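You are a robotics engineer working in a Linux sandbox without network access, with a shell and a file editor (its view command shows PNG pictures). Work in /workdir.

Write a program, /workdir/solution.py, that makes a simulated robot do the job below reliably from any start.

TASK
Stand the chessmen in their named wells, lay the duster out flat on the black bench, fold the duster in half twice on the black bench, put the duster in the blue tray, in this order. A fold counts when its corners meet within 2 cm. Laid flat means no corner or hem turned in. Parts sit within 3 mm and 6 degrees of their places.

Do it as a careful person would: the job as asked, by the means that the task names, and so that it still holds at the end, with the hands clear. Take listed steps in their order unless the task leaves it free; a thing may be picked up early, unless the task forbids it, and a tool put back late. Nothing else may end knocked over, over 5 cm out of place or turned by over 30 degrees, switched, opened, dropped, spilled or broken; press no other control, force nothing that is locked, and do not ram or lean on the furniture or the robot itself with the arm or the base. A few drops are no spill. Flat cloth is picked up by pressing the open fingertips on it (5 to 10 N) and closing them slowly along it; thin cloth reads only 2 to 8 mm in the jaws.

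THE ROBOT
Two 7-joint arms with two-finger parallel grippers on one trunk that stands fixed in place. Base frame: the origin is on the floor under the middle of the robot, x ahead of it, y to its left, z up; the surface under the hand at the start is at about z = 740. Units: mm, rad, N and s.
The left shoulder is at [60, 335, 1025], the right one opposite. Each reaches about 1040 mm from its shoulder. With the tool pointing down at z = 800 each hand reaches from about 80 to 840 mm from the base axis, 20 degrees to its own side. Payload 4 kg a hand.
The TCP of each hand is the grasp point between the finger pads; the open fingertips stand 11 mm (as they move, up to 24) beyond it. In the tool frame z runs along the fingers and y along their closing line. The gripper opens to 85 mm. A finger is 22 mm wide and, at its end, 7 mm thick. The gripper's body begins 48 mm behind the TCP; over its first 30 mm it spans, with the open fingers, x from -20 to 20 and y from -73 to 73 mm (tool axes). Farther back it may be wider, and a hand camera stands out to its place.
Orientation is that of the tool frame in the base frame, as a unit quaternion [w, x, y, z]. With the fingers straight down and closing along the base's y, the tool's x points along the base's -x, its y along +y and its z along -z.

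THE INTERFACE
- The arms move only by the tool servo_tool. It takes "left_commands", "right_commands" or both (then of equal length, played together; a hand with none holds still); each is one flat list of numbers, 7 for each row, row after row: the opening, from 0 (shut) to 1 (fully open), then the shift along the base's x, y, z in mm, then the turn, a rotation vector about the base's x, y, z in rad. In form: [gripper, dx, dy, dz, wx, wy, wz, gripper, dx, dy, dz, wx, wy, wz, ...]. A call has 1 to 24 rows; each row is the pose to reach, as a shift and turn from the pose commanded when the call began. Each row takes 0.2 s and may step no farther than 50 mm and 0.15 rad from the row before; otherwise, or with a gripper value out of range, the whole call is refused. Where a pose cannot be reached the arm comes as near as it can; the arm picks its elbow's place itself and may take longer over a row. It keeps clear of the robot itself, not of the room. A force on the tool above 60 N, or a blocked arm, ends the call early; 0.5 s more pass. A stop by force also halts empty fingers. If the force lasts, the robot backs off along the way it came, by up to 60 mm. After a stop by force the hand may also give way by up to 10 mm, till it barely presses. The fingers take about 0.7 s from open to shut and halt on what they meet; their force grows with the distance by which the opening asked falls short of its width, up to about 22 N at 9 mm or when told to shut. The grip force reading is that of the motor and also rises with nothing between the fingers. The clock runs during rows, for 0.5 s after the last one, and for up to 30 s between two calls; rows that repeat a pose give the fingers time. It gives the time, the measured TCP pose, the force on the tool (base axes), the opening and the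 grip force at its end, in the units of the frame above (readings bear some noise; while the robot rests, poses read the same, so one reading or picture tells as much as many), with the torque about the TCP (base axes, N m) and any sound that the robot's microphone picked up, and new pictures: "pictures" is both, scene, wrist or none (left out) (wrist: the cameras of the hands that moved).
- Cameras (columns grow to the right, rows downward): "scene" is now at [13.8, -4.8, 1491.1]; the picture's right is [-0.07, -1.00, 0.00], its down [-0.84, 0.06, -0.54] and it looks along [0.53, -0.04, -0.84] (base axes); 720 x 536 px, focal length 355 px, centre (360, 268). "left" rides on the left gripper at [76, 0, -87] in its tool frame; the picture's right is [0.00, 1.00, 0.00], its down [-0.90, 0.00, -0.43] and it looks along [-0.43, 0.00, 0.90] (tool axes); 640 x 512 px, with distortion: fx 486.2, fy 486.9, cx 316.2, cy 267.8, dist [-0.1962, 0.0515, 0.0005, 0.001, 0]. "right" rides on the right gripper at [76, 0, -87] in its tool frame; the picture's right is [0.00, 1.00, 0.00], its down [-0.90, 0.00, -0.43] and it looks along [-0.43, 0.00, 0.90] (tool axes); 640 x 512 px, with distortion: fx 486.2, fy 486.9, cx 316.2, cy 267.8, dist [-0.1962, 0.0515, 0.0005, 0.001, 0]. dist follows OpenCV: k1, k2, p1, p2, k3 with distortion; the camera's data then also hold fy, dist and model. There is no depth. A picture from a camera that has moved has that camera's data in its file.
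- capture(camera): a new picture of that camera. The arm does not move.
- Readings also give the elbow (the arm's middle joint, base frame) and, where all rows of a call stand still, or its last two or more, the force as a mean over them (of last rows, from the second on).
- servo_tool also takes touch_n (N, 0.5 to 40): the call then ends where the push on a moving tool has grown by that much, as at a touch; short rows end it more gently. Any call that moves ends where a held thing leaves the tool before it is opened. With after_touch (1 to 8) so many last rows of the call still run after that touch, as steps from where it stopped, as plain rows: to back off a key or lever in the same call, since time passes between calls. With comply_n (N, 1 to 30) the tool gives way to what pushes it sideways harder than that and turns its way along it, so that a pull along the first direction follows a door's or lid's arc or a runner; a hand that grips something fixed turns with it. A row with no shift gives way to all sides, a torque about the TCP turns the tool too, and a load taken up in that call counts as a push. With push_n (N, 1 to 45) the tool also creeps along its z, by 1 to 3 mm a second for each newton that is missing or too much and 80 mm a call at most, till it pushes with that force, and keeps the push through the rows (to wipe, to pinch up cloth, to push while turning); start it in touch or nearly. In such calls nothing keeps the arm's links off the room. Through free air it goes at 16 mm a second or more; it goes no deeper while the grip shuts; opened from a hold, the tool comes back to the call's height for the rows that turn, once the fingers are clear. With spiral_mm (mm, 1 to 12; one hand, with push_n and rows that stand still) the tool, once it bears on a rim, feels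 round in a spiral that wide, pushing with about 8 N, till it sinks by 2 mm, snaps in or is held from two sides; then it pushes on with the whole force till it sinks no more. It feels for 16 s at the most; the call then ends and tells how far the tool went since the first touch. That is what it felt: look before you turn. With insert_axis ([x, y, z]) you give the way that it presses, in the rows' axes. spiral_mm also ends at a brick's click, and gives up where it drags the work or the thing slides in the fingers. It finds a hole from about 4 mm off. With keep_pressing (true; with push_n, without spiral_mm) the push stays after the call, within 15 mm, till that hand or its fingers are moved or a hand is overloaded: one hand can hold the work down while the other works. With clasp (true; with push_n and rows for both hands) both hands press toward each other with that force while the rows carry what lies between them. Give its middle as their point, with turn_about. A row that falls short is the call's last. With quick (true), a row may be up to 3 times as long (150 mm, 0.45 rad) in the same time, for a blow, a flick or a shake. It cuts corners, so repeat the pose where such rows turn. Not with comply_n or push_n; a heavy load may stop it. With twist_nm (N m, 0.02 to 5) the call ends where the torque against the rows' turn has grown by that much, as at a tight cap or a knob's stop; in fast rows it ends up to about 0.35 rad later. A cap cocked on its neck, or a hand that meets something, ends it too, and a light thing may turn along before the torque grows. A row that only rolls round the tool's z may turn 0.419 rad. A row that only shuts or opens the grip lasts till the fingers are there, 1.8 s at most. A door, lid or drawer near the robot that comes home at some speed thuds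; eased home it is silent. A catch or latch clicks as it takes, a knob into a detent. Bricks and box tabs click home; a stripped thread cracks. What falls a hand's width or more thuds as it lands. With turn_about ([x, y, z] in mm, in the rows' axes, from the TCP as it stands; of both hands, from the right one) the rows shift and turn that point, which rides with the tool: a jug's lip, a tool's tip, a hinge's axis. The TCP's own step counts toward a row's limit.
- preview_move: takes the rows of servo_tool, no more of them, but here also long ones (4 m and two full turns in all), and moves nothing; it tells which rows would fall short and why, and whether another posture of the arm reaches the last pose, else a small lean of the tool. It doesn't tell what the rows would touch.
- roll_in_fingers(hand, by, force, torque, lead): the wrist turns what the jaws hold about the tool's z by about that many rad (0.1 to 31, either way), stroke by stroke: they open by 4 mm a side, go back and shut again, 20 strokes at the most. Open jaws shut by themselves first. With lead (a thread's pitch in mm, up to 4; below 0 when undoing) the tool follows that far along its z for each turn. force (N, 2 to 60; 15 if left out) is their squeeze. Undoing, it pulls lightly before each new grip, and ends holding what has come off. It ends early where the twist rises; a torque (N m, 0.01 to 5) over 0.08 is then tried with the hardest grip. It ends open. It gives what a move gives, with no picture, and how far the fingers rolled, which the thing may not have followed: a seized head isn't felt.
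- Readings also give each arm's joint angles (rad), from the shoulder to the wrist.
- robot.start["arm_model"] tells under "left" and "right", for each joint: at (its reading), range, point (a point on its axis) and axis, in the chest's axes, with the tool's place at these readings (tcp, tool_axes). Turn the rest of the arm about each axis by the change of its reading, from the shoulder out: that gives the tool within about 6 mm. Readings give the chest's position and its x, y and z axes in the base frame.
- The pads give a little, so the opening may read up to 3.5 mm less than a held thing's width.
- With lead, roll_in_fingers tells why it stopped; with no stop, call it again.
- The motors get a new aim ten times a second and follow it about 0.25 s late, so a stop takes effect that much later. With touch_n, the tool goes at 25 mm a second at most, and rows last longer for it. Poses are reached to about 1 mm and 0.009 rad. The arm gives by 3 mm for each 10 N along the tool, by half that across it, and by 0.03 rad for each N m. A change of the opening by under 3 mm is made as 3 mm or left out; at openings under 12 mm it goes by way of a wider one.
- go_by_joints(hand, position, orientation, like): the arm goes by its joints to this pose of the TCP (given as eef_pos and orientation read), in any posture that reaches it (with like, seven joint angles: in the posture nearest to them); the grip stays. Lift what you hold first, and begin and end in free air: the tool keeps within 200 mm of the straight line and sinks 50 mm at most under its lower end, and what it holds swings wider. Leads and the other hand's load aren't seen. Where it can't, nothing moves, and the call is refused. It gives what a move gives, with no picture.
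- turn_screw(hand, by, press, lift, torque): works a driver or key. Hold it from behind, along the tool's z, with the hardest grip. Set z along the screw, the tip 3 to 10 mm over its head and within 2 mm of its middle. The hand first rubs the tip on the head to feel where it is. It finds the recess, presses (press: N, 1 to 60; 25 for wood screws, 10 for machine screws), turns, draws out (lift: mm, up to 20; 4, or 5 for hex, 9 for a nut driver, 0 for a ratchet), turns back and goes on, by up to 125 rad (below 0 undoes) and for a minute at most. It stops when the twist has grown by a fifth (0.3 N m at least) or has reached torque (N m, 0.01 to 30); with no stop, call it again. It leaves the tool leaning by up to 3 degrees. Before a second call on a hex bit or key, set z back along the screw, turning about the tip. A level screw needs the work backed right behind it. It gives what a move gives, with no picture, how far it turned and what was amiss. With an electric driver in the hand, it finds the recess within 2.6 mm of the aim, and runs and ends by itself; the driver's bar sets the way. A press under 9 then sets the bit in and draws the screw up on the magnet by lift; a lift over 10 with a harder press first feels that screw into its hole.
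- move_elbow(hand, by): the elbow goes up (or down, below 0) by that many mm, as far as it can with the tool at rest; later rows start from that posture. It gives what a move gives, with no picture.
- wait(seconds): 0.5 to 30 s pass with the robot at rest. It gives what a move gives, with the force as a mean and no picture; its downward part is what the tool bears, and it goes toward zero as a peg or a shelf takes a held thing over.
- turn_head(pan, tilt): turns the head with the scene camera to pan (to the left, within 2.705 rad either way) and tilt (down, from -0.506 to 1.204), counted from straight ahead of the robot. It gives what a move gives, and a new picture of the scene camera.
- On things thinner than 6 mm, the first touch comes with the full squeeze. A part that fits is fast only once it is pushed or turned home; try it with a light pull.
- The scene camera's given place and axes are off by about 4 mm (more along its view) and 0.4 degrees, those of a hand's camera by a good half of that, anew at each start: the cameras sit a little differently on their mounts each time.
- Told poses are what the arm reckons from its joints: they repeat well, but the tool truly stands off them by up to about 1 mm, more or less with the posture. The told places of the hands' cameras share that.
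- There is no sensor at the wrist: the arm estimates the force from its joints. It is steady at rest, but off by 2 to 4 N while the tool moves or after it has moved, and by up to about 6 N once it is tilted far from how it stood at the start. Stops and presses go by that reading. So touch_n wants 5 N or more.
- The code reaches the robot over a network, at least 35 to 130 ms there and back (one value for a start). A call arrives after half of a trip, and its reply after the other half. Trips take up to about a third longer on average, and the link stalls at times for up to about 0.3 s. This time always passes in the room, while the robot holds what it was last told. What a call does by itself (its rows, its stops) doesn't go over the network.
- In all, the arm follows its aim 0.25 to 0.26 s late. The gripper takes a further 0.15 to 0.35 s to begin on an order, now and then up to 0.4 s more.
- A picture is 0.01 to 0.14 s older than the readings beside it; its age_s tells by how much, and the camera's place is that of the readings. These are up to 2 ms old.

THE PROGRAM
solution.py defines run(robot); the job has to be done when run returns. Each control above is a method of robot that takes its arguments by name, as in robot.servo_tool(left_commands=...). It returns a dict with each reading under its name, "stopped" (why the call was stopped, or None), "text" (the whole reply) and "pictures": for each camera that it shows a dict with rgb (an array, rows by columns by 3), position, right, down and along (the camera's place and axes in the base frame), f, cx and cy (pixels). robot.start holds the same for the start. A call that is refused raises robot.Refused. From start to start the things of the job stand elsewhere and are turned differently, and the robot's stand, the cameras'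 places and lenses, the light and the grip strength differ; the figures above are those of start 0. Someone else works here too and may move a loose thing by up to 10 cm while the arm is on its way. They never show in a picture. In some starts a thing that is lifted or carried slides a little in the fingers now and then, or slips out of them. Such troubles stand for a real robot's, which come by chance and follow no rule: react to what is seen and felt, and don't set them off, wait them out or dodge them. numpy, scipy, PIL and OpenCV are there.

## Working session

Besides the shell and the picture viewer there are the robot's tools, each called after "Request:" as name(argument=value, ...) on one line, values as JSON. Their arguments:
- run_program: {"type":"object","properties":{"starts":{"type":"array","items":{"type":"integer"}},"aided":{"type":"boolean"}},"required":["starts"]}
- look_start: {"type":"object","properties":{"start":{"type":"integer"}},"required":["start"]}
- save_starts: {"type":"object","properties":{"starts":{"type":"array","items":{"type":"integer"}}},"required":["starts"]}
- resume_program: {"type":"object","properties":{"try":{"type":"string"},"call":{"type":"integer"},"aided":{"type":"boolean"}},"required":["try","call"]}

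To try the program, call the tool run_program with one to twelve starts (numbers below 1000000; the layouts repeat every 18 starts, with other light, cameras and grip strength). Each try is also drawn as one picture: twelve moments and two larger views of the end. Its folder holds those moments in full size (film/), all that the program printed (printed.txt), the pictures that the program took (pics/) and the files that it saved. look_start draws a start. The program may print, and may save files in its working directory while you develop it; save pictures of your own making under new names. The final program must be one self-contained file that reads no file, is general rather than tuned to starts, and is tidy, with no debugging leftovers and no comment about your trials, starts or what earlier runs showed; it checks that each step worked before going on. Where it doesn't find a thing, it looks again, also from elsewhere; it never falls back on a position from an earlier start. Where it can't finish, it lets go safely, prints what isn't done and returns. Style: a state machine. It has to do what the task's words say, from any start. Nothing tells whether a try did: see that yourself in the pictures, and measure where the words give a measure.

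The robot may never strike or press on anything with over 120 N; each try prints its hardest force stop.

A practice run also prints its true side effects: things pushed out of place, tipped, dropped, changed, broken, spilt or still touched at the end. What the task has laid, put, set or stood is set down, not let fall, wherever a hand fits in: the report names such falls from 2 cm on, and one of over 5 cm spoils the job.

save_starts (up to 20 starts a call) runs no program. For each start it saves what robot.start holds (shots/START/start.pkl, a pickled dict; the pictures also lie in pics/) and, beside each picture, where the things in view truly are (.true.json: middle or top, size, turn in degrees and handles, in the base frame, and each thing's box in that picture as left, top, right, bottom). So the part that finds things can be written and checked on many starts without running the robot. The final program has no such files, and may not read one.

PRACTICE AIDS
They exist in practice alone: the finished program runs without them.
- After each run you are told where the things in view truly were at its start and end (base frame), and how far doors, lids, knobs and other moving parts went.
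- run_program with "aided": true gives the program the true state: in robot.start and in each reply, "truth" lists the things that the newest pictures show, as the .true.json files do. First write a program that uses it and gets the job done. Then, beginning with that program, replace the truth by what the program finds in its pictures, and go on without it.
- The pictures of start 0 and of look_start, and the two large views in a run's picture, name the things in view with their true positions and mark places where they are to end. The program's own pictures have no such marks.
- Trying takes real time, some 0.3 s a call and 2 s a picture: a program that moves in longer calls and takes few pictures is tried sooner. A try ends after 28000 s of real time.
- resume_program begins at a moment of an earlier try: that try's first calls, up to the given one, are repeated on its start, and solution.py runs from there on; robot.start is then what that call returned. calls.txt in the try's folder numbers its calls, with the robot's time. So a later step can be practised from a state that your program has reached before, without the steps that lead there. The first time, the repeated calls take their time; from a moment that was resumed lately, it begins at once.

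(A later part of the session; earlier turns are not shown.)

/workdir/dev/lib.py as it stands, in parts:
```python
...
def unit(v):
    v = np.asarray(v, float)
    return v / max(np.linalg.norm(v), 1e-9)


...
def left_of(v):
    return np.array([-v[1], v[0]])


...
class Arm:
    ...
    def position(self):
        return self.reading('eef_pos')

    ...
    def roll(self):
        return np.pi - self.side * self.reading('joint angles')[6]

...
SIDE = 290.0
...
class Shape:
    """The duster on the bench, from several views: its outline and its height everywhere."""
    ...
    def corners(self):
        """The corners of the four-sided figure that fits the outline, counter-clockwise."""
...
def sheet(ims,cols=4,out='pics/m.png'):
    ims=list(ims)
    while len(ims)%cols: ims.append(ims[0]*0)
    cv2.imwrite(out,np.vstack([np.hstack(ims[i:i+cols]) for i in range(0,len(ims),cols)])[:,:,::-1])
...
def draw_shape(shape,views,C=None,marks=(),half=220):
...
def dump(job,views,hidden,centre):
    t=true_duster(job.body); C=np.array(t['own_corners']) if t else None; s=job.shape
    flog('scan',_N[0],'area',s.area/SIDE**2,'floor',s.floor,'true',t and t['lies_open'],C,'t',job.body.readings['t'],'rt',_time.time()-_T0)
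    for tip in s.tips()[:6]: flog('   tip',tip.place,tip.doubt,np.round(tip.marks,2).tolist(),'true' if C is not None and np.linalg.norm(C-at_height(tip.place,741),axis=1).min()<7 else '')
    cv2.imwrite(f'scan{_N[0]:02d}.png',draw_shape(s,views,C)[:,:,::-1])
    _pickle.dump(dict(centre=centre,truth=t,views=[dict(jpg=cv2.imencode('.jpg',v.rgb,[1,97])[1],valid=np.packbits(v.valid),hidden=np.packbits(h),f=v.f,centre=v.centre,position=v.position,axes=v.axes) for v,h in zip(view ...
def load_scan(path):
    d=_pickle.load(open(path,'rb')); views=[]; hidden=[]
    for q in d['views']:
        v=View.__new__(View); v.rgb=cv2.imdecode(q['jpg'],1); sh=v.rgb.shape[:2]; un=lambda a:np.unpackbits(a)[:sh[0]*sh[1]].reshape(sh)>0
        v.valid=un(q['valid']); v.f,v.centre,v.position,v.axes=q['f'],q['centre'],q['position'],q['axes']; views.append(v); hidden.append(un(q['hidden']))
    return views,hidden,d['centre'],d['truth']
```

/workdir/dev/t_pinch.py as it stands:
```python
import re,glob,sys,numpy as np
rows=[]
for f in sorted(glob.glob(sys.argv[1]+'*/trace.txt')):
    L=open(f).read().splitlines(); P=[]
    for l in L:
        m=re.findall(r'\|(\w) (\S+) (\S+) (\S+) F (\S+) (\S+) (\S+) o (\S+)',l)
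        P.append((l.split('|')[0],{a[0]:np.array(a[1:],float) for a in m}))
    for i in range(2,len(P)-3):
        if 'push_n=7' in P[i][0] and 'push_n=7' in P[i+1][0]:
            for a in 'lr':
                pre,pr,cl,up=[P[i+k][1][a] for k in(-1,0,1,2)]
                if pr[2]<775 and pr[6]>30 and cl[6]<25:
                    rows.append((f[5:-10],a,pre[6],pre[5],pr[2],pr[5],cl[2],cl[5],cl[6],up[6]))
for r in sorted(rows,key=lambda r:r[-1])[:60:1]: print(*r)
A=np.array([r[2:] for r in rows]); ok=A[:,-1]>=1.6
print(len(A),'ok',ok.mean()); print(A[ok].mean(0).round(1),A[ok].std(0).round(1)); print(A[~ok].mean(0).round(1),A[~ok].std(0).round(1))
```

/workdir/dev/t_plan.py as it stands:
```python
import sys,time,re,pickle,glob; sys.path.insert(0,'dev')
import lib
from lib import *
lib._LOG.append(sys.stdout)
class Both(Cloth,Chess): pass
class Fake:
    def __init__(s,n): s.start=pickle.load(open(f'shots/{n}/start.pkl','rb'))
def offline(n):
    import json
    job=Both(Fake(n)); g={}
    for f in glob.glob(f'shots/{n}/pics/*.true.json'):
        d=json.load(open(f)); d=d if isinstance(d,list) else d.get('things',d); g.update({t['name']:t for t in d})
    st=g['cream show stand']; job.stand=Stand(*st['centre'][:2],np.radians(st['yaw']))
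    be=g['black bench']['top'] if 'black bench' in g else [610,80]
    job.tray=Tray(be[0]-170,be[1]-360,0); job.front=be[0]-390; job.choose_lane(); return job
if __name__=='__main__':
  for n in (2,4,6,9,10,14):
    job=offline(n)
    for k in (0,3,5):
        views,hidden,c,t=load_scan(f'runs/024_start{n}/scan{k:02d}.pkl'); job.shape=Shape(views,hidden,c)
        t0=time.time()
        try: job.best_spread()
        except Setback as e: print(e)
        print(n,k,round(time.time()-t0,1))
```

Request:
run_program(starts=[0,2,4,6,9,10,14,15,20,22,27,28], aided=true)

```text
start 0: the program ran to its end; ended at 630 s after 313 calls; force stops 0; side effects: none; picture: runs/034_start0/film.png
truly, at the start (base frame, mm): cream show stand middle [578.0, 133.0, 752.0], turned -101.0 degrees; red bishop middle [254.0, 95.0, 771.0], turned 151.0 degrees; red queen middle [478.0, 412.0, 779.0], turned -168.0 degrees; red king middle [399.0, 151.0, 786.0], turned -99.0 degrees; red bishop middle [278.0, 225.0, 771.0], turned 125.0 degrees; red rook middle [261.0, 289.0, 766.0], turned 33.0 degrees; red knight middle [399.0, 244.0, 769.0], turned 15.0 degrees; red knight middle [331.0, 353.0, 769.0], turned 3.0 degrees; red rook middle [292.0, 162.0, 766.0], turned -24.0 degrees; duster middle [494.0, -67.0, 764.0], its own corners [[536.0, -87.0, 740.0], [518.0, -163.0, 741.0], [410.0, -84.0, 743.0], [529.0, 5.0, 741.0]], 20% lying open; black bench top [610.0, -70.0, 740.0], turned -90.0 degrees; tray top [440.0, -430.0, 744.0], turned -90.0 degrees
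truly, at the end (base frame, mm): cream show stand middle [578.0, 133.0, 752.0], turned -101.0 degrees; red bishop middle [254.0, 95.0, 771.0], turned 151.0 degrees; red queen middle [478.0, 412.0, 779.0], turned -168.0 degrees; red king middle [399.0, 151.0, 786.0], turned -99.0 degrees; red bishop middle [278.0, 225.0, 771.0], turned 125.0 degrees; red rook middle [261.0, 289.0, 766.0], turned 33.0 degrees; red knight middle [399.0, 244.0, 769.0], turned 15.0 degrees; red knight middle [331.0, 353.0, 769.0], turned 3.0 degrees; red rook middle [292.0, 162.0, 766.0], turned -24.0 degrees; duster middle [494.0, -158.0, 741.0], its own corners [[377.0, 17.0, 741.0], [663.0, -47.0, 741.0], [606.0, -331.0, 742.0], [325.0, -274.0, 741.0]], 99% lying open; black bench top [610.0, -70.0, 740.0], turned -90.0 degrees; tray top [440.0, -430.0, 744.0], turned -90.0 degrees; leaflet middle [821.0, 143.0, 873.0], turned -97.0 degrees
0.20 [c-0] 0.51 [cc-209] 0.94 [cc-205] 0.91 [HC-198] 1.00 [CC+267] 1.00 [HC-211] 0.97 [HC-196] 0.98 [HC-216] 0.99 1452

start 2: the program ran to its end; ended at 572 s after 302 calls; force stops 0; side effects: none; picture: runs/034_start2/film.png
truly, at the start (base frame, mm): cream show stand middle [536.0, 348.0, 752.0], turned -153.0 degrees; red bishop middle [384.0, 375.0, 771.0], turned -88.0 degrees; red queen middle [285.0, 439.0, 779.0], turned -148.0 degrees; red king middle [308.0, 561.0, 786.0], turned -20.0 degrees; red bishop middle [270.0, 332.0, 771.0], turned 26.0 degrees; red rook middle [381.0, 543.0, 766.0], turned 86.0 degrees; red knight middle [494.0, 529.0, 769.0], turned -169.0 degrees; red knight middle [326.0, 343.0, 769.0], turned 58.0 degrees; red rook middle [386.0, 286.0, 766.0], turned -3.0 degrees; duster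 middle [566.0, 137.0, 760.0], its own corners [[603.0, 106.0, 741.0], [564.0, 43.0, 741.0], [525.0, 126.0, 773.0], [602.0, 208.0, 741.0]], 22% lying open; tray top [440.0, -280.0, 744.0], turned -90.0 degrees; leaflet middle [841.0, 344.0, 873.0], turned -87.0 degrees; blue tray middle [440.0, -280.0, 751.0], turned -90.0 degrees
truly, at the end (base frame, mm): cream show stand middle [536.0, 348.0, 752.0], turned -153.0 degrees; red bishop middle [384.0, 375.0, 771.0], turned -88.0 degrees; red queen middle [285.0, 439.0, 779.0], turned -148.0 degrees; red king middle [308.0, 561.0, 786.0], turned -20.0 degrees; red bishop middle [270.0, 332.0, 771.0], turned 26.0 degrees; red rook middle [381.0, 543.0, 766.0], turned 86.0 degrees; red knight middle [494.0, 529.0, 769.0], turned -169.0 degrees; red knight middle [326.0, 343.0, 769.0], turned 58.0 degrees; red rook middle [386.0, 286.0, 766.0], turned -3.0 degrees; duster middle [482.0, 20.0, 741.0], its own corners [[630.0, 169.0, 746.0], [338.0, 168.0, 742.0], [332.0, -126.0, 741.0], [626.0, -123.0, 741.0]], 99% lying open; black bench top [610.0, 80.0, 740.0], turned -90.0 degrees; tray top [440.0, -280.0, 744.0], turned -90.0 degrees; blue tray middle [440.0, -280.0, 751.0], turned -90.0 degrees
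0.22 [cc-178] 0.25 [cc-193] 0.45 [cc+202] 0.52 [CC-267] 0.99 [CC-266] 0.98 [CC-270] 1.00 [CC-267] 1.00 [CC-263] 0.99 1435

start 4: the program ran to its end; ended at 597 s after 302 calls; force stops 0; side effects: none; picture: runs/034_start4/film.png
truly, at the start (base frame, mm): cream show stand middle [535.0, 202.0, 752.0], turned -177.0 degrees; red bishop middle [250.0, 284.0, 771.0], turned 117.0 degrees; red queen middle [307.0, 286.0, 779.0], turned 48.0 degrees; red king middle [329.0, 574.0, 786.0], turned 127.0 degrees; red bishop middle [506.0, 364.0, 771.0], turned -146.0 degrees; red rook middle [487.0, 435.0, 766.0], turned -99.0 degrees; red knight middle [276.0, 189.0, 769.0], turned 129.0 degrees; red knight middle [354.0, 371.0, 769.0], turned 151.0 degrees; red rook middle [406.0, 438.0, 766.0], turned -169.0 degrees; duster middle [468.0, 36.0, 764.0], its own corners [[527.0, 19.0, 741.0], [520.0, -66.0, 741.0], [404.0, 53.0, 775.0], [442.0, 134.0, 773.0]], 20% lying open; black bench top [610.0, 30.0, 740.0], turned -90.0 degrees; tray top [440.0, -330.0, 744.0], turned -90.0 degrees; blue tray middle [440.0, -330.0, 751.0], turned -90.0 degrees
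truly, at the end (base frame, mm): cream show stand middle [535.0, 202.0, 752.0], turned -177.0 degrees; red bishop middle [250.0, 284.0, 771.0], turned 117.0 degrees; red queen middle [307.0, 286.0, 779.0], turned 48.0 degrees; red king middle [329.0, 574.0, 786.0], turned 127.0 degrees; red bishop middle [506.0, 364.0, 771.0], turned -146.0 degrees; red rook middle [487.0, 435.0, 766.0], turned -99.0 degrees; red knight middle [276.0, 189.0, 769.0], turned 129.0 degrees; red knight middle [354.0, 371.0, 769.0], turned 151.0 degrees; red rook middle [406.0, 438.0, 766.0], turned -169.0 degrees; duster middle [492.0, -81.0, 742.0], its own corners [[641.0, 54.0, 741.0], [568.0, -178.0, 741.0], [340.0, -214.0, 741.0], [352.0, 67.0, 742.0]], 94% lying open; black bench top [610.0, 30.0, 740.0], turned -90.0 degrees; tray top [440.0, -330.0, 744.0], turned -90.0 degrees; blue tray middle [440.0, -330.0, 751.0], turned -90.0 degrees
0.20 [c-0] 0.43 [CC+207] 0.72 [CC+208] 0.73 [cc-186] 0.88 [HH-169] 0.98 [CH-216] 1.00 [CC-260] 0.95 [HC-190] 0.94 1352

start 6: the program ran to its end; ended at 609 s after 295 calls; force stops 0; side effects: none; picture: runs/034_start6/film.png
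truly, at the start (base frame, mm): cream show stand middle [560.0, 172.0, 752.0], turned 115.0 degrees; red bishop middle [257.0, 188.0, 771.0], turned 44.0 degrees; red queen middle [363.0, 167.0, 779.0], turned 93.0 degrees; red king middle [336.0, 313.0, 786.0], turned 35.0 degrees; red bishop middle [569.0, 348.0, 771.0], turned 135.0 degrees; red rook middle [309.0, 187.0, 766.0], turned -81.0 degrees; red knight middle [268.0, 401.0, 769.0], turned -132.0 degrees; red knight middle [338.0, 413.0, 769.0], turned 145.0 degrees; red rook middle [329.0, 238.0, 766.0], turned 69.0 degrees; duster middle [456.0, -26.0, 761.0], its own corners [[508.0, -32.0, 745.0], [493.0, -114.0, 747.0], [409.0, -62.0, 741.0], [438.0, 87.0, 741.0]], 22% lying open; black bench top [610.0, -70.0, 740.0], turned -90.0 degrees; tray top [440.0, -430.0, 744.0], turned -90.0 degrees; leaflet middle [862.0, 139.0, 873.0], turned -95.0 degrees
truly, at the end (base frame, mm): cream show stand middle [560.0, 172.0, 752.0], turned 115.0 degrees; red bishop middle [257.0, 188.0, 771.0], turned 44.0 degrees; red queen middle [363.0, 167.0, 779.0], turned 93.0 degrees; red king middle [336.0, 313.0, 786.0], turned 35.0 degrees; red bishop middle [569.0, 348.0, 771.0], turned 135.0 degrees; red rook middle [309.0, 187.0, 766.0], turned -81.0 degrees; red knight middle [268.0, 401.0, 769.0], turned -132.0 degrees; red knight middle [338.0, 413.0, 769.0], turned 145.0 degrees; red rook middle [329.0, 238.0, 766.0], turned 69.0 degrees; duster middle [438.0, -135.0, 742.0], its own corners [[313.0, 9.0, 741.0], [579.0, 9.0, 741.0], [581.0, -281.0, 750.0], [295.0, -278.0, 741.0]], 93% lying open; black bench top [610.0, -70.0, 740.0], turned -90.0 degrees; tray top [440.0, -430.0, 744.0], turned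 -90.0 degrees; blue tray middle [440.0, -430.0, 751.0], turned -90.0 degrees
0.22 [cc-161] 0.33 [c-0] 0.33 [cc-196] 0.79 [CC+257] 0.98 [CC-266] 0.97 [HC-208] 0.97 [HC-210] 1.00 [CC+264] 0.93 1424

start 9: the program ran to its end; ended at 583 s after 308 calls; force stops 0; side effects: none; picture: runs/034_start9/film.png
truly, at the start (base frame, mm): cream show stand middle [606.0, 384.0, 752.0], turned 102.0 degrees; red bishop middle [561.0, 210.0, 771.0], turned 140.0 degrees; red queen middle [504.0, 190.0, 779.0], turned -166.0 degrees; red king middle [443.0, 491.0, 786.0], turned -154.0 degrees; red bishop middle [480.0, 419.0, 771.0], turned -158.0 degrees; red rook middle [338.0, 318.0, 766.0], turned 92.0 degrees; red knight middle [382.0, 205.0, 769.0], turned 85.0 degrees; red knight middle [294.0, 192.0, 769.0], turned 20.0 degrees; red rook middle [323.0, 542.0, 766.0], turned 6.0 degrees; duster middle [589.0, 49.0, 760.0], its own corners [[657.0, 11.0, 741.0], [589.0, -54.0, 741.0], [529.0, 66.0, 741.0], [620.0, 142.0, 741.0]], 22% lying open; black bench top [660.0, 30.0, 740.0], turned -90.0 degrees; tray top [490.0, -330.0, 744.0], turned -90.0 degrees; blue tray middle [490.0, -330.0, 751.0], turned -90.0 degrees; leaflet middle [886.0, 236.0, 873.0], turned -82.0 degrees
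truly, at the end (base frame, mm): cream show stand middle [606.0, 384.0, 752.0], turned 102.0 degrees; red bishop middle [561.0, 210.0, 771.0], turned 140.0 degrees; red queen middle [504.0, 190.0, 779.0], turned -166.0 degrees; red king middle [443.0, 491.0, 786.0], turned -154.0 degrees; red bishop middle [480.0, 419.0, 771.0], turned -158.0 degrees; red rook middle [338.0, 318.0, 766.0], turned 92.0 degrees; red knight middle [382.0, 205.0, 769.0], turned 85.0 degrees; red knight middle [294.0, 192.0, 769.0], turned 20.0 degrees; red rook middle [323.0, 542.0, 766.0], turned 6.0 degrees; duster middle [515.0, 40.0, 743.0], its own corners [[369.0, 55.0, 741.0], [368.0, -74.0, 741.0], [661.0, -91.0, 742.0], [566.0, 129.0, 741.0]], 69% lying open; black bench top [660.0, 30.0, 740.0], turned -90.0 degrees; tray top [490.0, -330.0, 744.0], turned -90.0 degrees
0.22 [cc-181] 0.31 [cc-176] 0.69 [CC+261] 0.99 [CC-261] 1.00 [HC-258] 1.00 [CC-266] 1.00 [CH-190] 0.99 [CH-172] 0.69 1459

start 10: the program ran to its end; ended at 607 s after 296 calls; force stops 0; side effects: none; picture: runs/034_start10/film.png
truly, at the start (base frame, mm): cream show stand middle [645.0, 318.0, 752.0], turned 180.0 degrees; red bishop middle [412.0, 392.0, 771.0], turned 2.0 degrees; red queen middle [506.0, 383.0, 779.0], turned 70.0 degrees; red king middle [460.0, 197.0, 786.0], turned 65.0 degrees; red bishop middle [368.0, 519.0, 771.0], turned 100.0 degrees; red rook middle [705.0, 491.0, 766.0], turned 147.0 degrees; red knight middle [600.0, 443.0, 769.0], turned -2.0 degrees; red knight middle [356.0, 406.0, 769.0], turned 142.0 degrees; red rook middle [438.0, 316.0, 766.0], turned -98.0 degrees; duster middle [616.0, 141.0, 761.0], its own corners [[672.0, 88.0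, 743.0], [597.0, 54.0, 741.0], [575.0, 158.0, 761.0], [673.0, 214.0, 741.0]], 20% lying open; black bench top [710.0, 30.0, 740.0], turned -90.0 degrees; tray top [540.0, -330.0, 744.0], turned -90.0 degrees; blue tray middle [540.0, -330.0, 751.0], turned -90.0 degrees
truly, at the end (base frame, mm): cream show stand middle [645.0, 318.0, 752.0], turned 180.0 degrees; red bishop middle [412.0, 392.0, 771.0], turned 2.0 degrees; red queen middle [506.0, 383.0, 779.0], turned 70.0 degrees; red king middle [460.0, 197.0, 786.0], turned 65.0 degrees; red bishop middle [368.0, 519.0, 771.0], turned 100.0 degrees; red rook middle [705.0, 491.0, 766.0], turned 147.0 degrees; red knight middle [600.0, 443.0, 769.0], turned -2.0 degrees; red knight middle [356.0, 406.0, 769.0], turned 142.0 degrees; red rook middle [438.0, 316.0, 766.0], turned -98.0 degrees; duster middle [590.0, 33.0, 741.0], its own corners [[729.0, -114.0, 741.0], [434.0, -102.0, 741.0], [453.0, 185.0, 740.0], [678.0, 99.0, 741.0]], 95% lying open; black bench top [710.0, 30.0, 740.0], turned -90.0 degrees; tray top [540.0, -330.0, 744.0], turned -90.0 degrees; blue tray middle [540.0, -330.0, 751.0], turned -90.0 degrees
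0.20 [c-0] 0.41 [cc-215] 0.45 [HC+128] 0.67 [CC-234] 1.00 [CC-256] 0.99 [CC-266] 1.00 [CC-264] 1.00 [CH-181] 0.95 1429

start 14: the program ran to its end; ended at 663 s after 324 calls; force stops 0; side effects: none; picture: runs/034_start14/film.png
truly, at the start (base frame, mm): cream show stand middle [528.0, 270.0, 752.0], turned -31.0 degrees; red bishop middle [300.0, 388.0, 771.0], turned 55.0 degrees; red queen middle [305.0, 319.0, 779.0], turned -173.0 degrees; red king middle [559.0, 412.0, 786.0], turned -13.0 degrees; red bishop middle [287.0, 447.0, 771.0], turned 32.0 degrees; red rook middle [441.0, 477.0, 766.0], turned -168.0 degrees; red knight middle [285.0, 503.0, 769.0], turned 13.0 degrees; red knight middle [344.0, 243.0, 769.0], turned -154.0 degrees; red rook middle [248.0, 255.0, 766.0], turned 75.0 degrees; duster middle [458.0, 90.0, 760.0], its own corners [[526.0, 83.0, 742.0], [517.0, -7.0, 741.0], [399.0, 114.0, 742.0], [497.0, 204.0, 741.0]], 27% lying open; black bench top [610.0, 30.0, 740.0], turned -90.0 degrees; tray top [440.0, -330.0, 744.0], turned -90.0 degrees; blue tray middle [440.0, -330.0, 751.0], turned -90.0 degrees; leaflet middle [811.0, 221.0, 873.0], turned -94.0 degrees
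truly, at the end (base frame, mm): cream show stand middle [528.0, 270.0, 752.0], turned -31.0 degrees; red bishop middle [300.0, 388.0, 771.0], turned 55.0 degrees; red queen middle [305.0, 319.0, 779.0], turned -173.0 degrees; red king middle [559.0, 412.0, 786.0], turned -13.0 degrees; red bishop middle [287.0, 447.0, 771.0], turned 32.0 degrees; red rook middle [441.0, 477.0, 766.0], turned -168.0 degrees; red knight middle [285.0, 503.0, 769.0], turned 13.0 degrees; red knight middle [344.0, 243.0, 769.0], turned -154.0 degrees; red rook middle [248.0, 255.0, 766.0], turned 75.0 degrees; duster middle [483.0, -60.0, 742.0], its own corners [[342.0, -210.0, 741.0], [337.0, 80.0, 742.0], [629.0, 89.0, 741.0], [625.0, -177.0, 750.0]], 94% lying open; black bench top [610.0, 30.0, 740.0], turned -90.0 degrees; tray top [440.0, -330.0, 744.0], turned -90.0 degrees; blue tray middle [440.0, -330.0, 751.0], turned -90.0 degrees; leaflet middle [811.0, 221.0, 873.0], turned -94.0 degrees
0.27 [cc-242] 0.46 [cc+193] 0.78 [CH-228] 0.99 [CC-266] 0.97 [HC-213] 0.95 [HC-217] 0.98 [CC-257] 1.00 [HC-246] 0.94 1441

start 15: the program ran to its end; ended at 615 s after 311 calls; force stops 0; side effects: none; picture: runs/034_start15/film.png
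truly, at the start (base frame, mm): cream show stand middle [574.0, 271.0, 752.0], turned -87.0 degrees; red bishop middle [369.0, 524.0, 771.0], turned -88.0 degrees; red queen middle [305.0, 349.0, 779.0], turned 147.0 degrees; red king middle [453.0, 462.0, 786.0], turned 39.0 degrees; red bishop middle [309.0, 194.0, 771.0], turned -119.0 degrees; red rook middle [440.0, 306.0, 766.0], turned -166.0 degrees; red knight middle [438.0, 382.0, 769.0], turned -5.0 degrees; red knight middle [446.0, 206.0, 769.0], turned -101.0 degrees; red rook middle [348.0, 268.0, 766.0], turned 54.0 degrees; duster middle [510.0, 66.0, 760.0], its own corners [[582.0, 54.0, 746.0], [533.0, -3.0, 741.0], [444.0, 96.0, 762.0], [503.0, 189.0, 751.0]], 22% lying open; black bench top [660.0, 30.0, 740.0], turned -90.0 degrees; tray top [490.0, -330.0, 744.0], turned -90.0 degrees; blue tray middle [490.0, -330.0, 751.0], turned -90.0 degrees
truly, at the end (base frame, mm): cream show stand middle [574.0, 271.0, 752.0], turned -87.0 degrees; red bishop middle [369.0, 524.0, 771.0], turned -88.0 degrees; red queen middle [305.0, 349.0, 779.0], turned 147.0 degrees; red king middle [453.0, 462.0, 786.0], turned 39.0 degrees; red bishop middle [309.0, 194.0, 771.0], turned -119.0 degrees; red rook middle [440.0, 306.0, 766.0], turned -166.0 degrees; red knight middle [438.0, 382.0, 769.0], turned -5.0 degrees; red knight middle [446.0, 206.0, 769.0], turned -101.0 degrees; red rook middle [348.0, 268.0, 766.0], turned 54.0 degrees; duster middle [480.0, -35.0, 741.0], its own corners [[338.0, 112.0, 741.0], [335.0, -176.0, 756.0], [622.0, -183.0, 741.0], [628.0, 113.0, 741.0]], 100% lying open; black bench top [660.0, 30.0, 740.0], turned -90.0 degrees; tray top [490.0, -331.0, 744.0],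 turned -90.0 degrees; blue tray middle [490.0, -331.0, 751.0], turned -90.0 degrees
0.22 [c-0] 0.32 [cc-258] 0.61 [CC+255] 0.98 [CH-233] 1.00 [CH-249] 0.99 [CC-269] 0.89 [CH-197] 0.99 [CC-259] 1.00 1469

start 20: the program ran to its end; ended at 586 s after 298 calls; force stops 0; side effects: none; picture: runs/034_start20/film.png
truly, at the start (base frame, mm): cream show stand middle [536.0, 348.0, 752.0], turned -153.0 degrees; red bishop middle [384.0, 375.0, 771.0], turned -88.0 degrees; red queen middle [285.0, 439.0, 779.0], turned -148.0 degrees; red king middle [308.0, 561.0, 786.0], turned -20.0 degrees; red bishop middle [270.0, 332.0, 771.0], turned 26.0 degrees; red rook middle [381.0, 543.0, 766.0], turned 86.0 degrees; red knight middle [494.0, 529.0, 769.0], turned -169.0 degrees; red knight middle [326.0, 343.0, 769.0], turned 58.0 degrees; red rook middle [386.0, 286.0, 766.0], turned -3.0 degrees; duster middle [566.0, 137.0, 760.0], its own corners [[603.0, 106.0, 741.0], [564.0, 43.0, 741.0], [525.0, 126.0, 773.0], [602.0, 208.0, 741.0]], 22% lying open; tray top [440.0, -280.0, 744.0], turned -90.0 degrees; blue tray middle [440.0, -280.0, 751.0], turned -90.0 degrees; leaflet middle [841.0, 344.0, 873.0], turned -87.0 degrees
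truly, at the end (base frame, mm): cream show stand middle [536.0, 348.0, 752.0], turned -153.0 degrees; red bishop middle [384.0, 375.0, 771.0], turned -88.0 degrees; red queen middle [285.0, 439.0, 779.0], turned -148.0 degrees; red king middle [308.0, 561.0, 786.0], turned -20.0 degrees; red bishop middle [270.0, 332.0, 771.0], turned 26.0 degrees; red rook middle [381.0, 543.0, 766.0], turned 86.0 degrees; red knight middle [494.0, 529.0, 769.0], turned -169.0 degrees; red knight middle [326.0, 343.0, 769.0], turned 58.0 degrees; red rook middle [386.0, 286.0, 766.0], turned -3.0 degrees; duster middle [487.0, 42.0, 742.0], its own corners [[345.0, -111.0, 744.0], [615.0, -60.0, 741.0], [635.0, 191.0, 745.0], [343.0, 182.0, 741.0]], 94% lying open; black bench top [610.0, 80.0, 740.0], turned -90.0 degrees; tray top [440.0, -280.0, 744.0], turned -90.0 degrees; leaflet middle [841.0, 344.0, 873.0], turned -87.0 degrees
0.22 [cc-185] 0.25 [cc-222] 0.33 [HC+131] 0.44 [CH-180] 0.75 [CC-265] 1.00 [CC-268] 1.00 [CH-221] 0.99 [CH-222] 0.94 1487

start 22: the program ran to its end; ended at 612 s after 296 calls; force stops 0; side effects: none; picture: runs/034_start22/film.png
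truly, at the start (base frame, mm): cream show stand middle [535.0, 202.0, 752.0], turned -177.0 degrees; red bishop middle [250.0, 284.0, 771.0], turned 117.0 degrees; red queen middle [307.0, 286.0, 779.0], turned 48.0 degrees; red king middle [329.0, 574.0, 786.0], turned 127.0 degrees; red bishop middle [506.0, 364.0, 771.0], turned -146.0 degrees; red rook middle [487.0, 435.0, 766.0], turned -99.0 degrees; red knight middle [276.0, 189.0, 769.0], turned 129.0 degrees; red knight middle [354.0, 371.0, 769.0], turned 151.0 degrees; red rook middle [406.0, 438.0, 766.0], turned -169.0 degrees; duster middle [468.0, 36.0, 764.0], its own corners [[527.0, 19.0, 741.0], [520.0, -66.0, 741.0], [404.0, 53.0, 775.0], [442.0, 134.0, 773.0]], 20% lying open; black bench top [610.0, 30.0, 740.0], turned -90.0 degrees; tray top [440.0, -330.0, 744.0], turned -90.0 degrees; blue tray middle [440.0, -330.0, 751.0], turned -90.0 degrees; leaflet middle [833.0, 266.0, 873.0], turned -104.0 degrees
truly, at the end (base frame, mm): cream show stand middle [535.0, 202.0, 752.0], turned -177.0 degrees; red bishop middle [250.0, 284.0, 771.0], turned 117.0 degrees; red queen middle [307.0, 286.0, 779.0], turned 48.0 degrees; red king middle [329.0, 574.0, 786.0], turned 127.0 degrees; red bishop middle [506.0, 364.0, 771.0], turned -146.0 degrees; red rook middle [487.0, 435.0, 766.0], turned -99.0 degrees; red knight middle [276.0, 189.0, 769.0], turned 129.0 degrees; red knight middle [354.0, 371.0, 769.0], turned 151.0 degrees; red rook middle [406.0, 438.0, 766.0], turned -169.0 degrees; duster middle [503.0, -94.0, 743.0], its own corners [[372.0, -216.0, 742.0], [342.0, 29.0, 742.0], [631.0, 64.0, 741.0], [623.0, -220.0, 741.0]], 87% lying open; black bench top [610.0, 30.0,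 740.0], turned -90.0 degrees; tray top [440.0, -330.0, 744.0], turned -90.0 degrees; blue tray middle [440.0, -330.0, 751.0], turned -90.0 degrees
0.20 [c-0] 0.45 [HC+145] 0.54 [HC+147] 0.59 [CC-265] 1.00 [CC-267] 1.00 [CC-258] 1.00 [CC-269] 0.95 [HC-213] 0.87 1457

start 27: the program ran to its end; ended at 595 s after 330 calls; force stops 0; side effects: none; picture: runs/034_start27/film.png
truly, at the start (base frame, mm): cream show stand middle [606.0, 384.0, 752.0], turned 102.0 degrees; red bishop middle [561.0, 210.0, 771.0], turned 140.0 degrees; red queen middle [504.0, 190.0, 779.0], turned -166.0 degrees; red king middle [443.0, 491.0, 786.0], turned -154.0 degrees; red bishop middle [480.0, 419.0, 771.0], turned -158.0 degrees; red rook middle [338.0, 318.0, 766.0], turned 92.0 degrees; red knight middle [382.0, 205.0, 769.0], turned 85.0 degrees; red knight middle [294.0, 192.0, 769.0], turned 20.0 degrees; red rook middle [323.0, 542.0, 766.0], turned 6.0 degrees; duster middle [589.0, 49.0, 760.0], its own corners [[657.0, 11.0, 741.0], [589.0, -54.0, 741.0], [529.0, 66.0, 741.0], [620.0, 142.0, 741.0]], 22% lying open; black bench top [660.0, 30.0, 740.0], turned -90.0 degrees; tray top [490.0, -330.0, 744.0], turned -90.0 degrees
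truly, at the end (base frame, mm): cream show stand middle [606.0, 384.0, 752.0], turned 102.0 degrees; red bishop middle [561.0, 210.0, 771.0], turned 140.0 degrees; red queen middle [504.0, 190.0, 779.0], turned -166.0 degrees; red king middle [443.0, 491.0, 786.0], turned -154.0 degrees; red bishop middle [480.0, 419.0, 771.0], turned -158.0 degrees; red rook middle [338.0, 318.0, 766.0], turned 92.0 degrees; red knight middle [382.0, 205.0, 769.0], turned 85.0 degrees; red knight middle [294.0, 192.0, 769.0], turned 20.0 degrees; red rook middle [323.0, 542.0, 766.0], turned 6.0 degrees; duster middle [530.0, 31.0, 741.0], its own corners [[382.0, -118.0, 741.0], [670.0, -118.0, 741.0], [678.0, 179.0, 745.0], [383.0, 172.0, 741.0]], 100% lying open; black bench top [660.0, 30.0, 740.0], turned -90.0 degrees; tray top [490.0, -330.0, 744.0], turned -90.0 degrees; blue tray middle [490.0, -330.0, 751.0], turned -90.0 degrees; leaflet middle [886.0, 236.0, 873.0], turned -82.0 degrees
0.22 [cc-221] 0.33 [cc-243] 0.71 [CC+269] 0.97 [CC-258] 0.96 [CC-261] 0.99 [CC-270] 0.98 [CC-267] 1.00 [CH-205] 1.00 1388

start 28: the program crashed; ended at 59 s after 29 calls; force stops 0; side effects: none; picture: runs/034_start28/film.png
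truly, at the start (base frame, mm): cream show stand middle [645.0, 318.0, 752.0], turned 180.0 degrees; red bishop middle [412.0, 392.0, 771.0], turned 2.0 degrees; red queen middle [506.0, 383.0, 779.0], turned 70.0 degrees; red king middle [460.0, 197.0, 786.0], turned 65.0 degrees; red bishop middle [368.0, 519.0, 771.0], turned 100.0 degrees; red rook middle [705.0, 491.0, 766.0], turned 147.0 degrees; red knight middle [600.0, 443.0, 769.0], turned -2.0 degrees; red knight middle [356.0, 406.0, 769.0], turned 142.0 degrees; red rook middle [438.0, 316.0, 766.0], turned -98.0 degrees; duster middle [616.0, 141.0, 761.0], its own corners [[672.0, 88.0, 743.0], [597.0, 54.0, 741.0], [575.0, 158.0, 761.0], [673.0, 214.0, 741.0]], 20% lying open; black bench top [710.0, 30.0, 740.0], turned -90.0 degrees; tray top [540.0, -330.0, 744.0], turned -90.0 degrees
truly, at the end (base frame, mm): cream show stand middle [645.0, 318.0, 752.0], turned 180.0 degrees; red bishop middle [412.0, 392.0, 771.0], turned 2.0 degrees; red queen middle [506.0, 383.0, 779.0], turned 70.0 degrees; red king middle [460.0, 197.0, 786.0], turned 65.0 degrees; red bishop middle [368.0, 519.0, 771.0], turned 100.0 degrees; red rook middle [705.0, 491.0, 766.0], turned 147.0 degrees; red knight middle [600.0, 443.0, 769.0], turned -2.0 degrees; red knight middle [356.0, 406.0, 769.0], turned 142.0 degrees; red rook middle [438.0, 316.0, 766.0], turned -98.0 degrees; duster middle [616.0, 141.0, 761.0], its own corners [[672.0, 88.0, 743.0], [597.0, 54.0, 741.0], [575.0, 158.0, 761.0], [673.0, 214.0, 741.0]], 20% lying open; black bench top [710.0, 30.0, 740.0], turned -90.0 degrees; tray top [540.0, -330.0, 744.0], turned -90.0 degrees; blue tray middle [540.0, -330.0, 751.0], turned -90.0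 degrees; leaflet middle [932.0, 283.0, 873.0], turned -107.0 degrees
Traceback (most recent call last):
  File "solution.py", line 1997, in run
    s=job.scan(c)
  File "solution.py", line 1657, in scan
    arm.move(pose)
    ~~~~~~~~^^^^^^
  File "solution.py", line 192, in move
    self.body.play({self: self.path(waypoints, step)})
    ~~~~~~~~~~~~~~^^^^^^^^^^^^^^^^^^^^^^^^^^^^^^^^^^^^
  File "solution.py", line 250, in play
    raise Setback(f'the {arm.name} hand did not arrive: {why}')
<run_path>.Setback: the left hand did not arrive: out of reach

During handling of the above exception, another exception occurred:

Traceback (most recent call last):
  File "solution.py", line 2004, in run
    hist.append('[ERR'+job.note+']'); flog('ERR',e)
                       ^^^^^^^^
AttributeError: 'Both' object has no attribute 'note'
```

```bash
cd /workdir
mkdir -p dev/src_v2 && cp src/*.py dev/src_v2/; tail -4 runs/034_start28/log.txt | cut -c1-250; tail -4 runs/034_start28/trace.txt | cut -c1-250; python3 dev/t_pinch.py runs/034 | tail -3;  grep -h pinched runs/034*/log.txt | awk '{k=$5; n[k]++; if($6>=1.6) g[k]++} END{for(k in n) print k,n[k],g[k]}'; grep -h ERR runs/034*/log.txt; grep -h "scan by" runs/034*/log.txt | awk '{print $3, int($4*5)/5}' | sort | uniq -c | tr '\n' ';'
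```

```text
tray [-0.0, -0.0, -0.3] [-1.3, -0.0, 0.2] [541.1, -327.6, 0.0] 0.07 front 320.0
lane [524.0, 0.0, 0.0] 0.0 -204.0 244.52 0.19
scan by left 0.79
short left [661.8, 83.3, 1063.6] [692.7, 72.4, 1066.3] [2.0, 5.8, -0.2] [3.1, -0.9, 1.6, 1.1, 1.4, 1.6, -0.8] None
26 53.2 turn_he pan=-0.16514867741462683 tilt=0.9952454467897549 |l 380.2 560.1 1059.9 F 0.7 -0.1 0.0 o 85.1 q 1.6 -0.9 1.2 1.6 0.9 1.8 1.3 |r 379.7 -479.3 1059.3 F 0.8 0.0 0.2 o 85.1 q -0.4 0.1 0.0 1.7 -0.0 1.3 2.0 
27 57.4 servo_t |l 595.7 98.7 1056.7 F -0.5 0.5 1.2 o 85.1 q 3.0 -0.5 2.1 1.7 1.0 0.9 -0.9 |r 449.8 -520.2 1000.4 F 1.0 0.1 1.0 o 85.1 q -0.3 0.2 0.3 1.8 -0.1 0.9 0.1 
28 57.4 capture camera=left |l 595.7 98.7 1056.7 F -0.5 0.5 1.2 o 85.1 q 3.0 -0.5 2.1 1.7 1.0 0.9 -0.9 |r 449.8 -520.2 1000.4 F 1.0 0.1 1.0 o 85.1 q -0.3 0.2 0.3 1.8 -0.1 0.9 0.1 
29 59.4 servo_t |l 661.8 83.3 1063.6 F 0.3 -0.4 0.7 o 85.1 q 3.1 -0.9 1.6 1.1 1.4 1.6 -0.8 |r 449.8 -520.1 1000.5 F 1.2 0.1 1.0 o 85.1 q -0.3 0.2 0.3 1.8 -0.1 0.9 0.1 
[ 47.3   0.8 762.7   6.9 765.7   7.7   4.1   2.4] [5.2 1.2 1.1 0.7 0.8 1.4 2.6 1.6]
[ 4.410e+01 -2.000e-01  7.630e+02  7.200e+00  7.653e+02  7.100e+00
  3.400e+00  1.100e+00] [0.3 0.9 0.6 0.6 0.3 0.4 2.7 0.6]
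44 128 124
51 1 1
56 42 42
      7 left 0.2;     58 left 0.4;     17 left 0.6;      2 left 0.8;      4 right 0.2;     73 right 0.4;     14 right 0.6;      1 right 1.2;
```

```bash
cd /workdir && cat > dev/t_flat.py <<'EOF'
from t_plan import *
import lib,re
out=[]
for run in sorted(glob.glob('runs/034*')+glob.glob('runs/033*')):
    for f in sorted(glob.glob(run+'/scan*.pkl')):
        d=pickle.load(open(f,'rb')); t=d['truth']
        if t and t['lies_open']>=.9:
            views,hidden,c,t=load_scan(f); s=Shape(views,hidden,c); out.append((f,s,t,draw_shape(s,views,np.array(t['own_corners']),half=190)))
pickle.dump(out,open('dev/flat.pkl','wb')); print(len(out))
EOF
time python3 dev/t_flat.py
```

```text
124
real	4m27.292s
user	4m55.160s
sys	0m15.959s
```

```bash
cd /workdir && cat > dev/t_flat2.py <<'EOF'
from t_plan import *
D=pickle.load(open('dev/flat.pkl','rb')); rows=[]
for f,s,t,im in D:
    if not s.whole: continue
    Q=s.corners(); sides=np.linalg.norm(Q-np.roll(Q,-1,0),axis=1); C=np.array(t['own_corners'])
    dev=np.max([(s.outline-a)@-left_of(unit(b-a)) for a,b in zip(Q,np.roll(Q,-1,0))],0)
    gap=[np.linalg.norm(s.outline-q,axis=1).min() for q in Q]
    cerr=[np.linalg.norm(C[:,:2]-q,axis=1).min() for q in Q]
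    tl=np.linalg.norm(C-np.roll(C,-1,0),axis=1)
    rows.append((t['lies_open'],f[5:-4].replace('_start','/').replace('scan',''),s.area/SIDE**2,sides.min(),sides.max(),dev.max(),-dev.min(),max(gap),np.percentile(s.rim,95),s.height[s.mask].max(),max(cerr),C[:,2].max()-740,tl.mean(),im))
rows.sort(key=lambda r:r[0])
print('open name area smin smax out in gap rim95 hmax | cerr cz meanside')
for r in rows:
    if r[0]<.995 or hash(r[1])%3==0: print(r[0],r[1],f'{r[2]:.3f}',*[f'{v:.0f}' for v in r[3:-1]])
ims=[]
for r in rows:
    if .935<r[0]<.985:
        im=r[-1][:380].copy(); cv2.putText(im,f'{r[1]} {r[0]}',(3,18),0,.7,(255,255,255),2); ims.append(cv2.resize(im,None,fx=.6,fy=.6,interpolation=cv2.INTER_AREA))
sheet(ims[:28],7)
EOF
python3 dev/t_flat2.py
```

```text
open name area smin smax out in gap rim95 hmax | cerr cz meansideTraceback (most recent call last):
  File "/workdir/dev/t_flat2.py", line 19, in <module>
    sheet(ims[:28],7)
    ~~~~~^^^^^^^^^^^^
  File "/workdir/dev/lib.py", line 1950, in sheet
    cv2.imwrite(out,np.vstack([np.hstack(ims[i:i+cols]) for i in range(0,len(ims),cols)])[:,:,::-1])
                    ~~~~~~~~~^^^^^^^^^^^^^^^^^^^^^^^^^^^^^^^^^^^^^^^^^^^^^^^^^^^^^^^^^^^^
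    return _nx.concatenate(arrs, 0, dtype=dtype, casting=casting)
           ~~~~~~~~~~~~~~~^^^^^^^^^^^^^^^^^^^^^^^^^^^^^^^^^^^^^^^
ValueError: need at least one array to concatenate
```

View /workdir/pics/m.png

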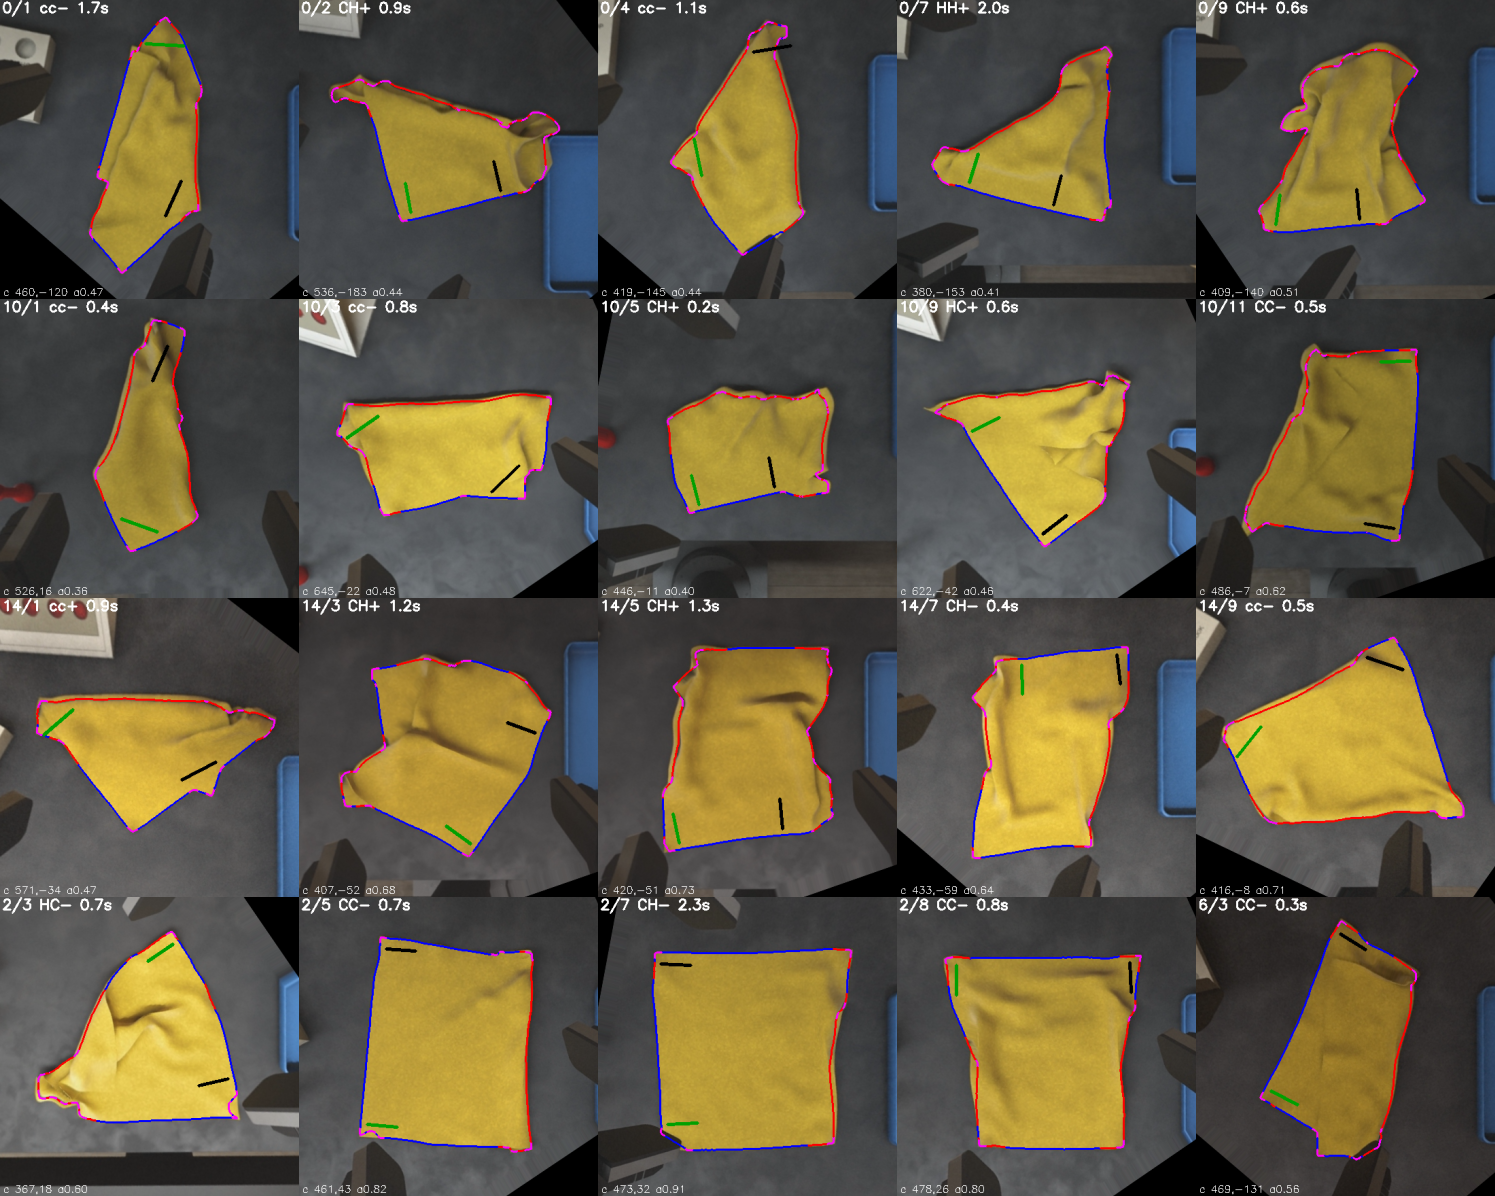

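```bash
cd /workdir && cat > dev/t.py <<'EOF'
from t_plan import *
views,hidden,c,t=load_scan('runs/034_start2/scan09.pkl'); ims=[]
for v,h in zip(views,hidden):
    im=v.rgb.copy(); im[h&~ndimage.binary_erosion(h,iterations=2)]=(255,0,0); im[~v.valid]//=3; ims.append(cv2.resize(im,None,fx=.45,fy=.45,interpolation=cv2.INTER_AREA))
sheet(ims,4); print(c,t['own_corners'],[v.position.round() for v in views])
EOF
python3 dev/t.py
```

```text
[468.  30.] [[632.0, -121.0, 743.0], [626.0, 176.0, 744.0], [331.0, 171.0, 741.0], [337.0, -119.0, 741.0]] [array([ 503.,  -34., 1171.]), array([ 596.,   61., 1169.]), array([ 502.,  156., 1169.]), array([ 406.,   61., 1170.])]
```

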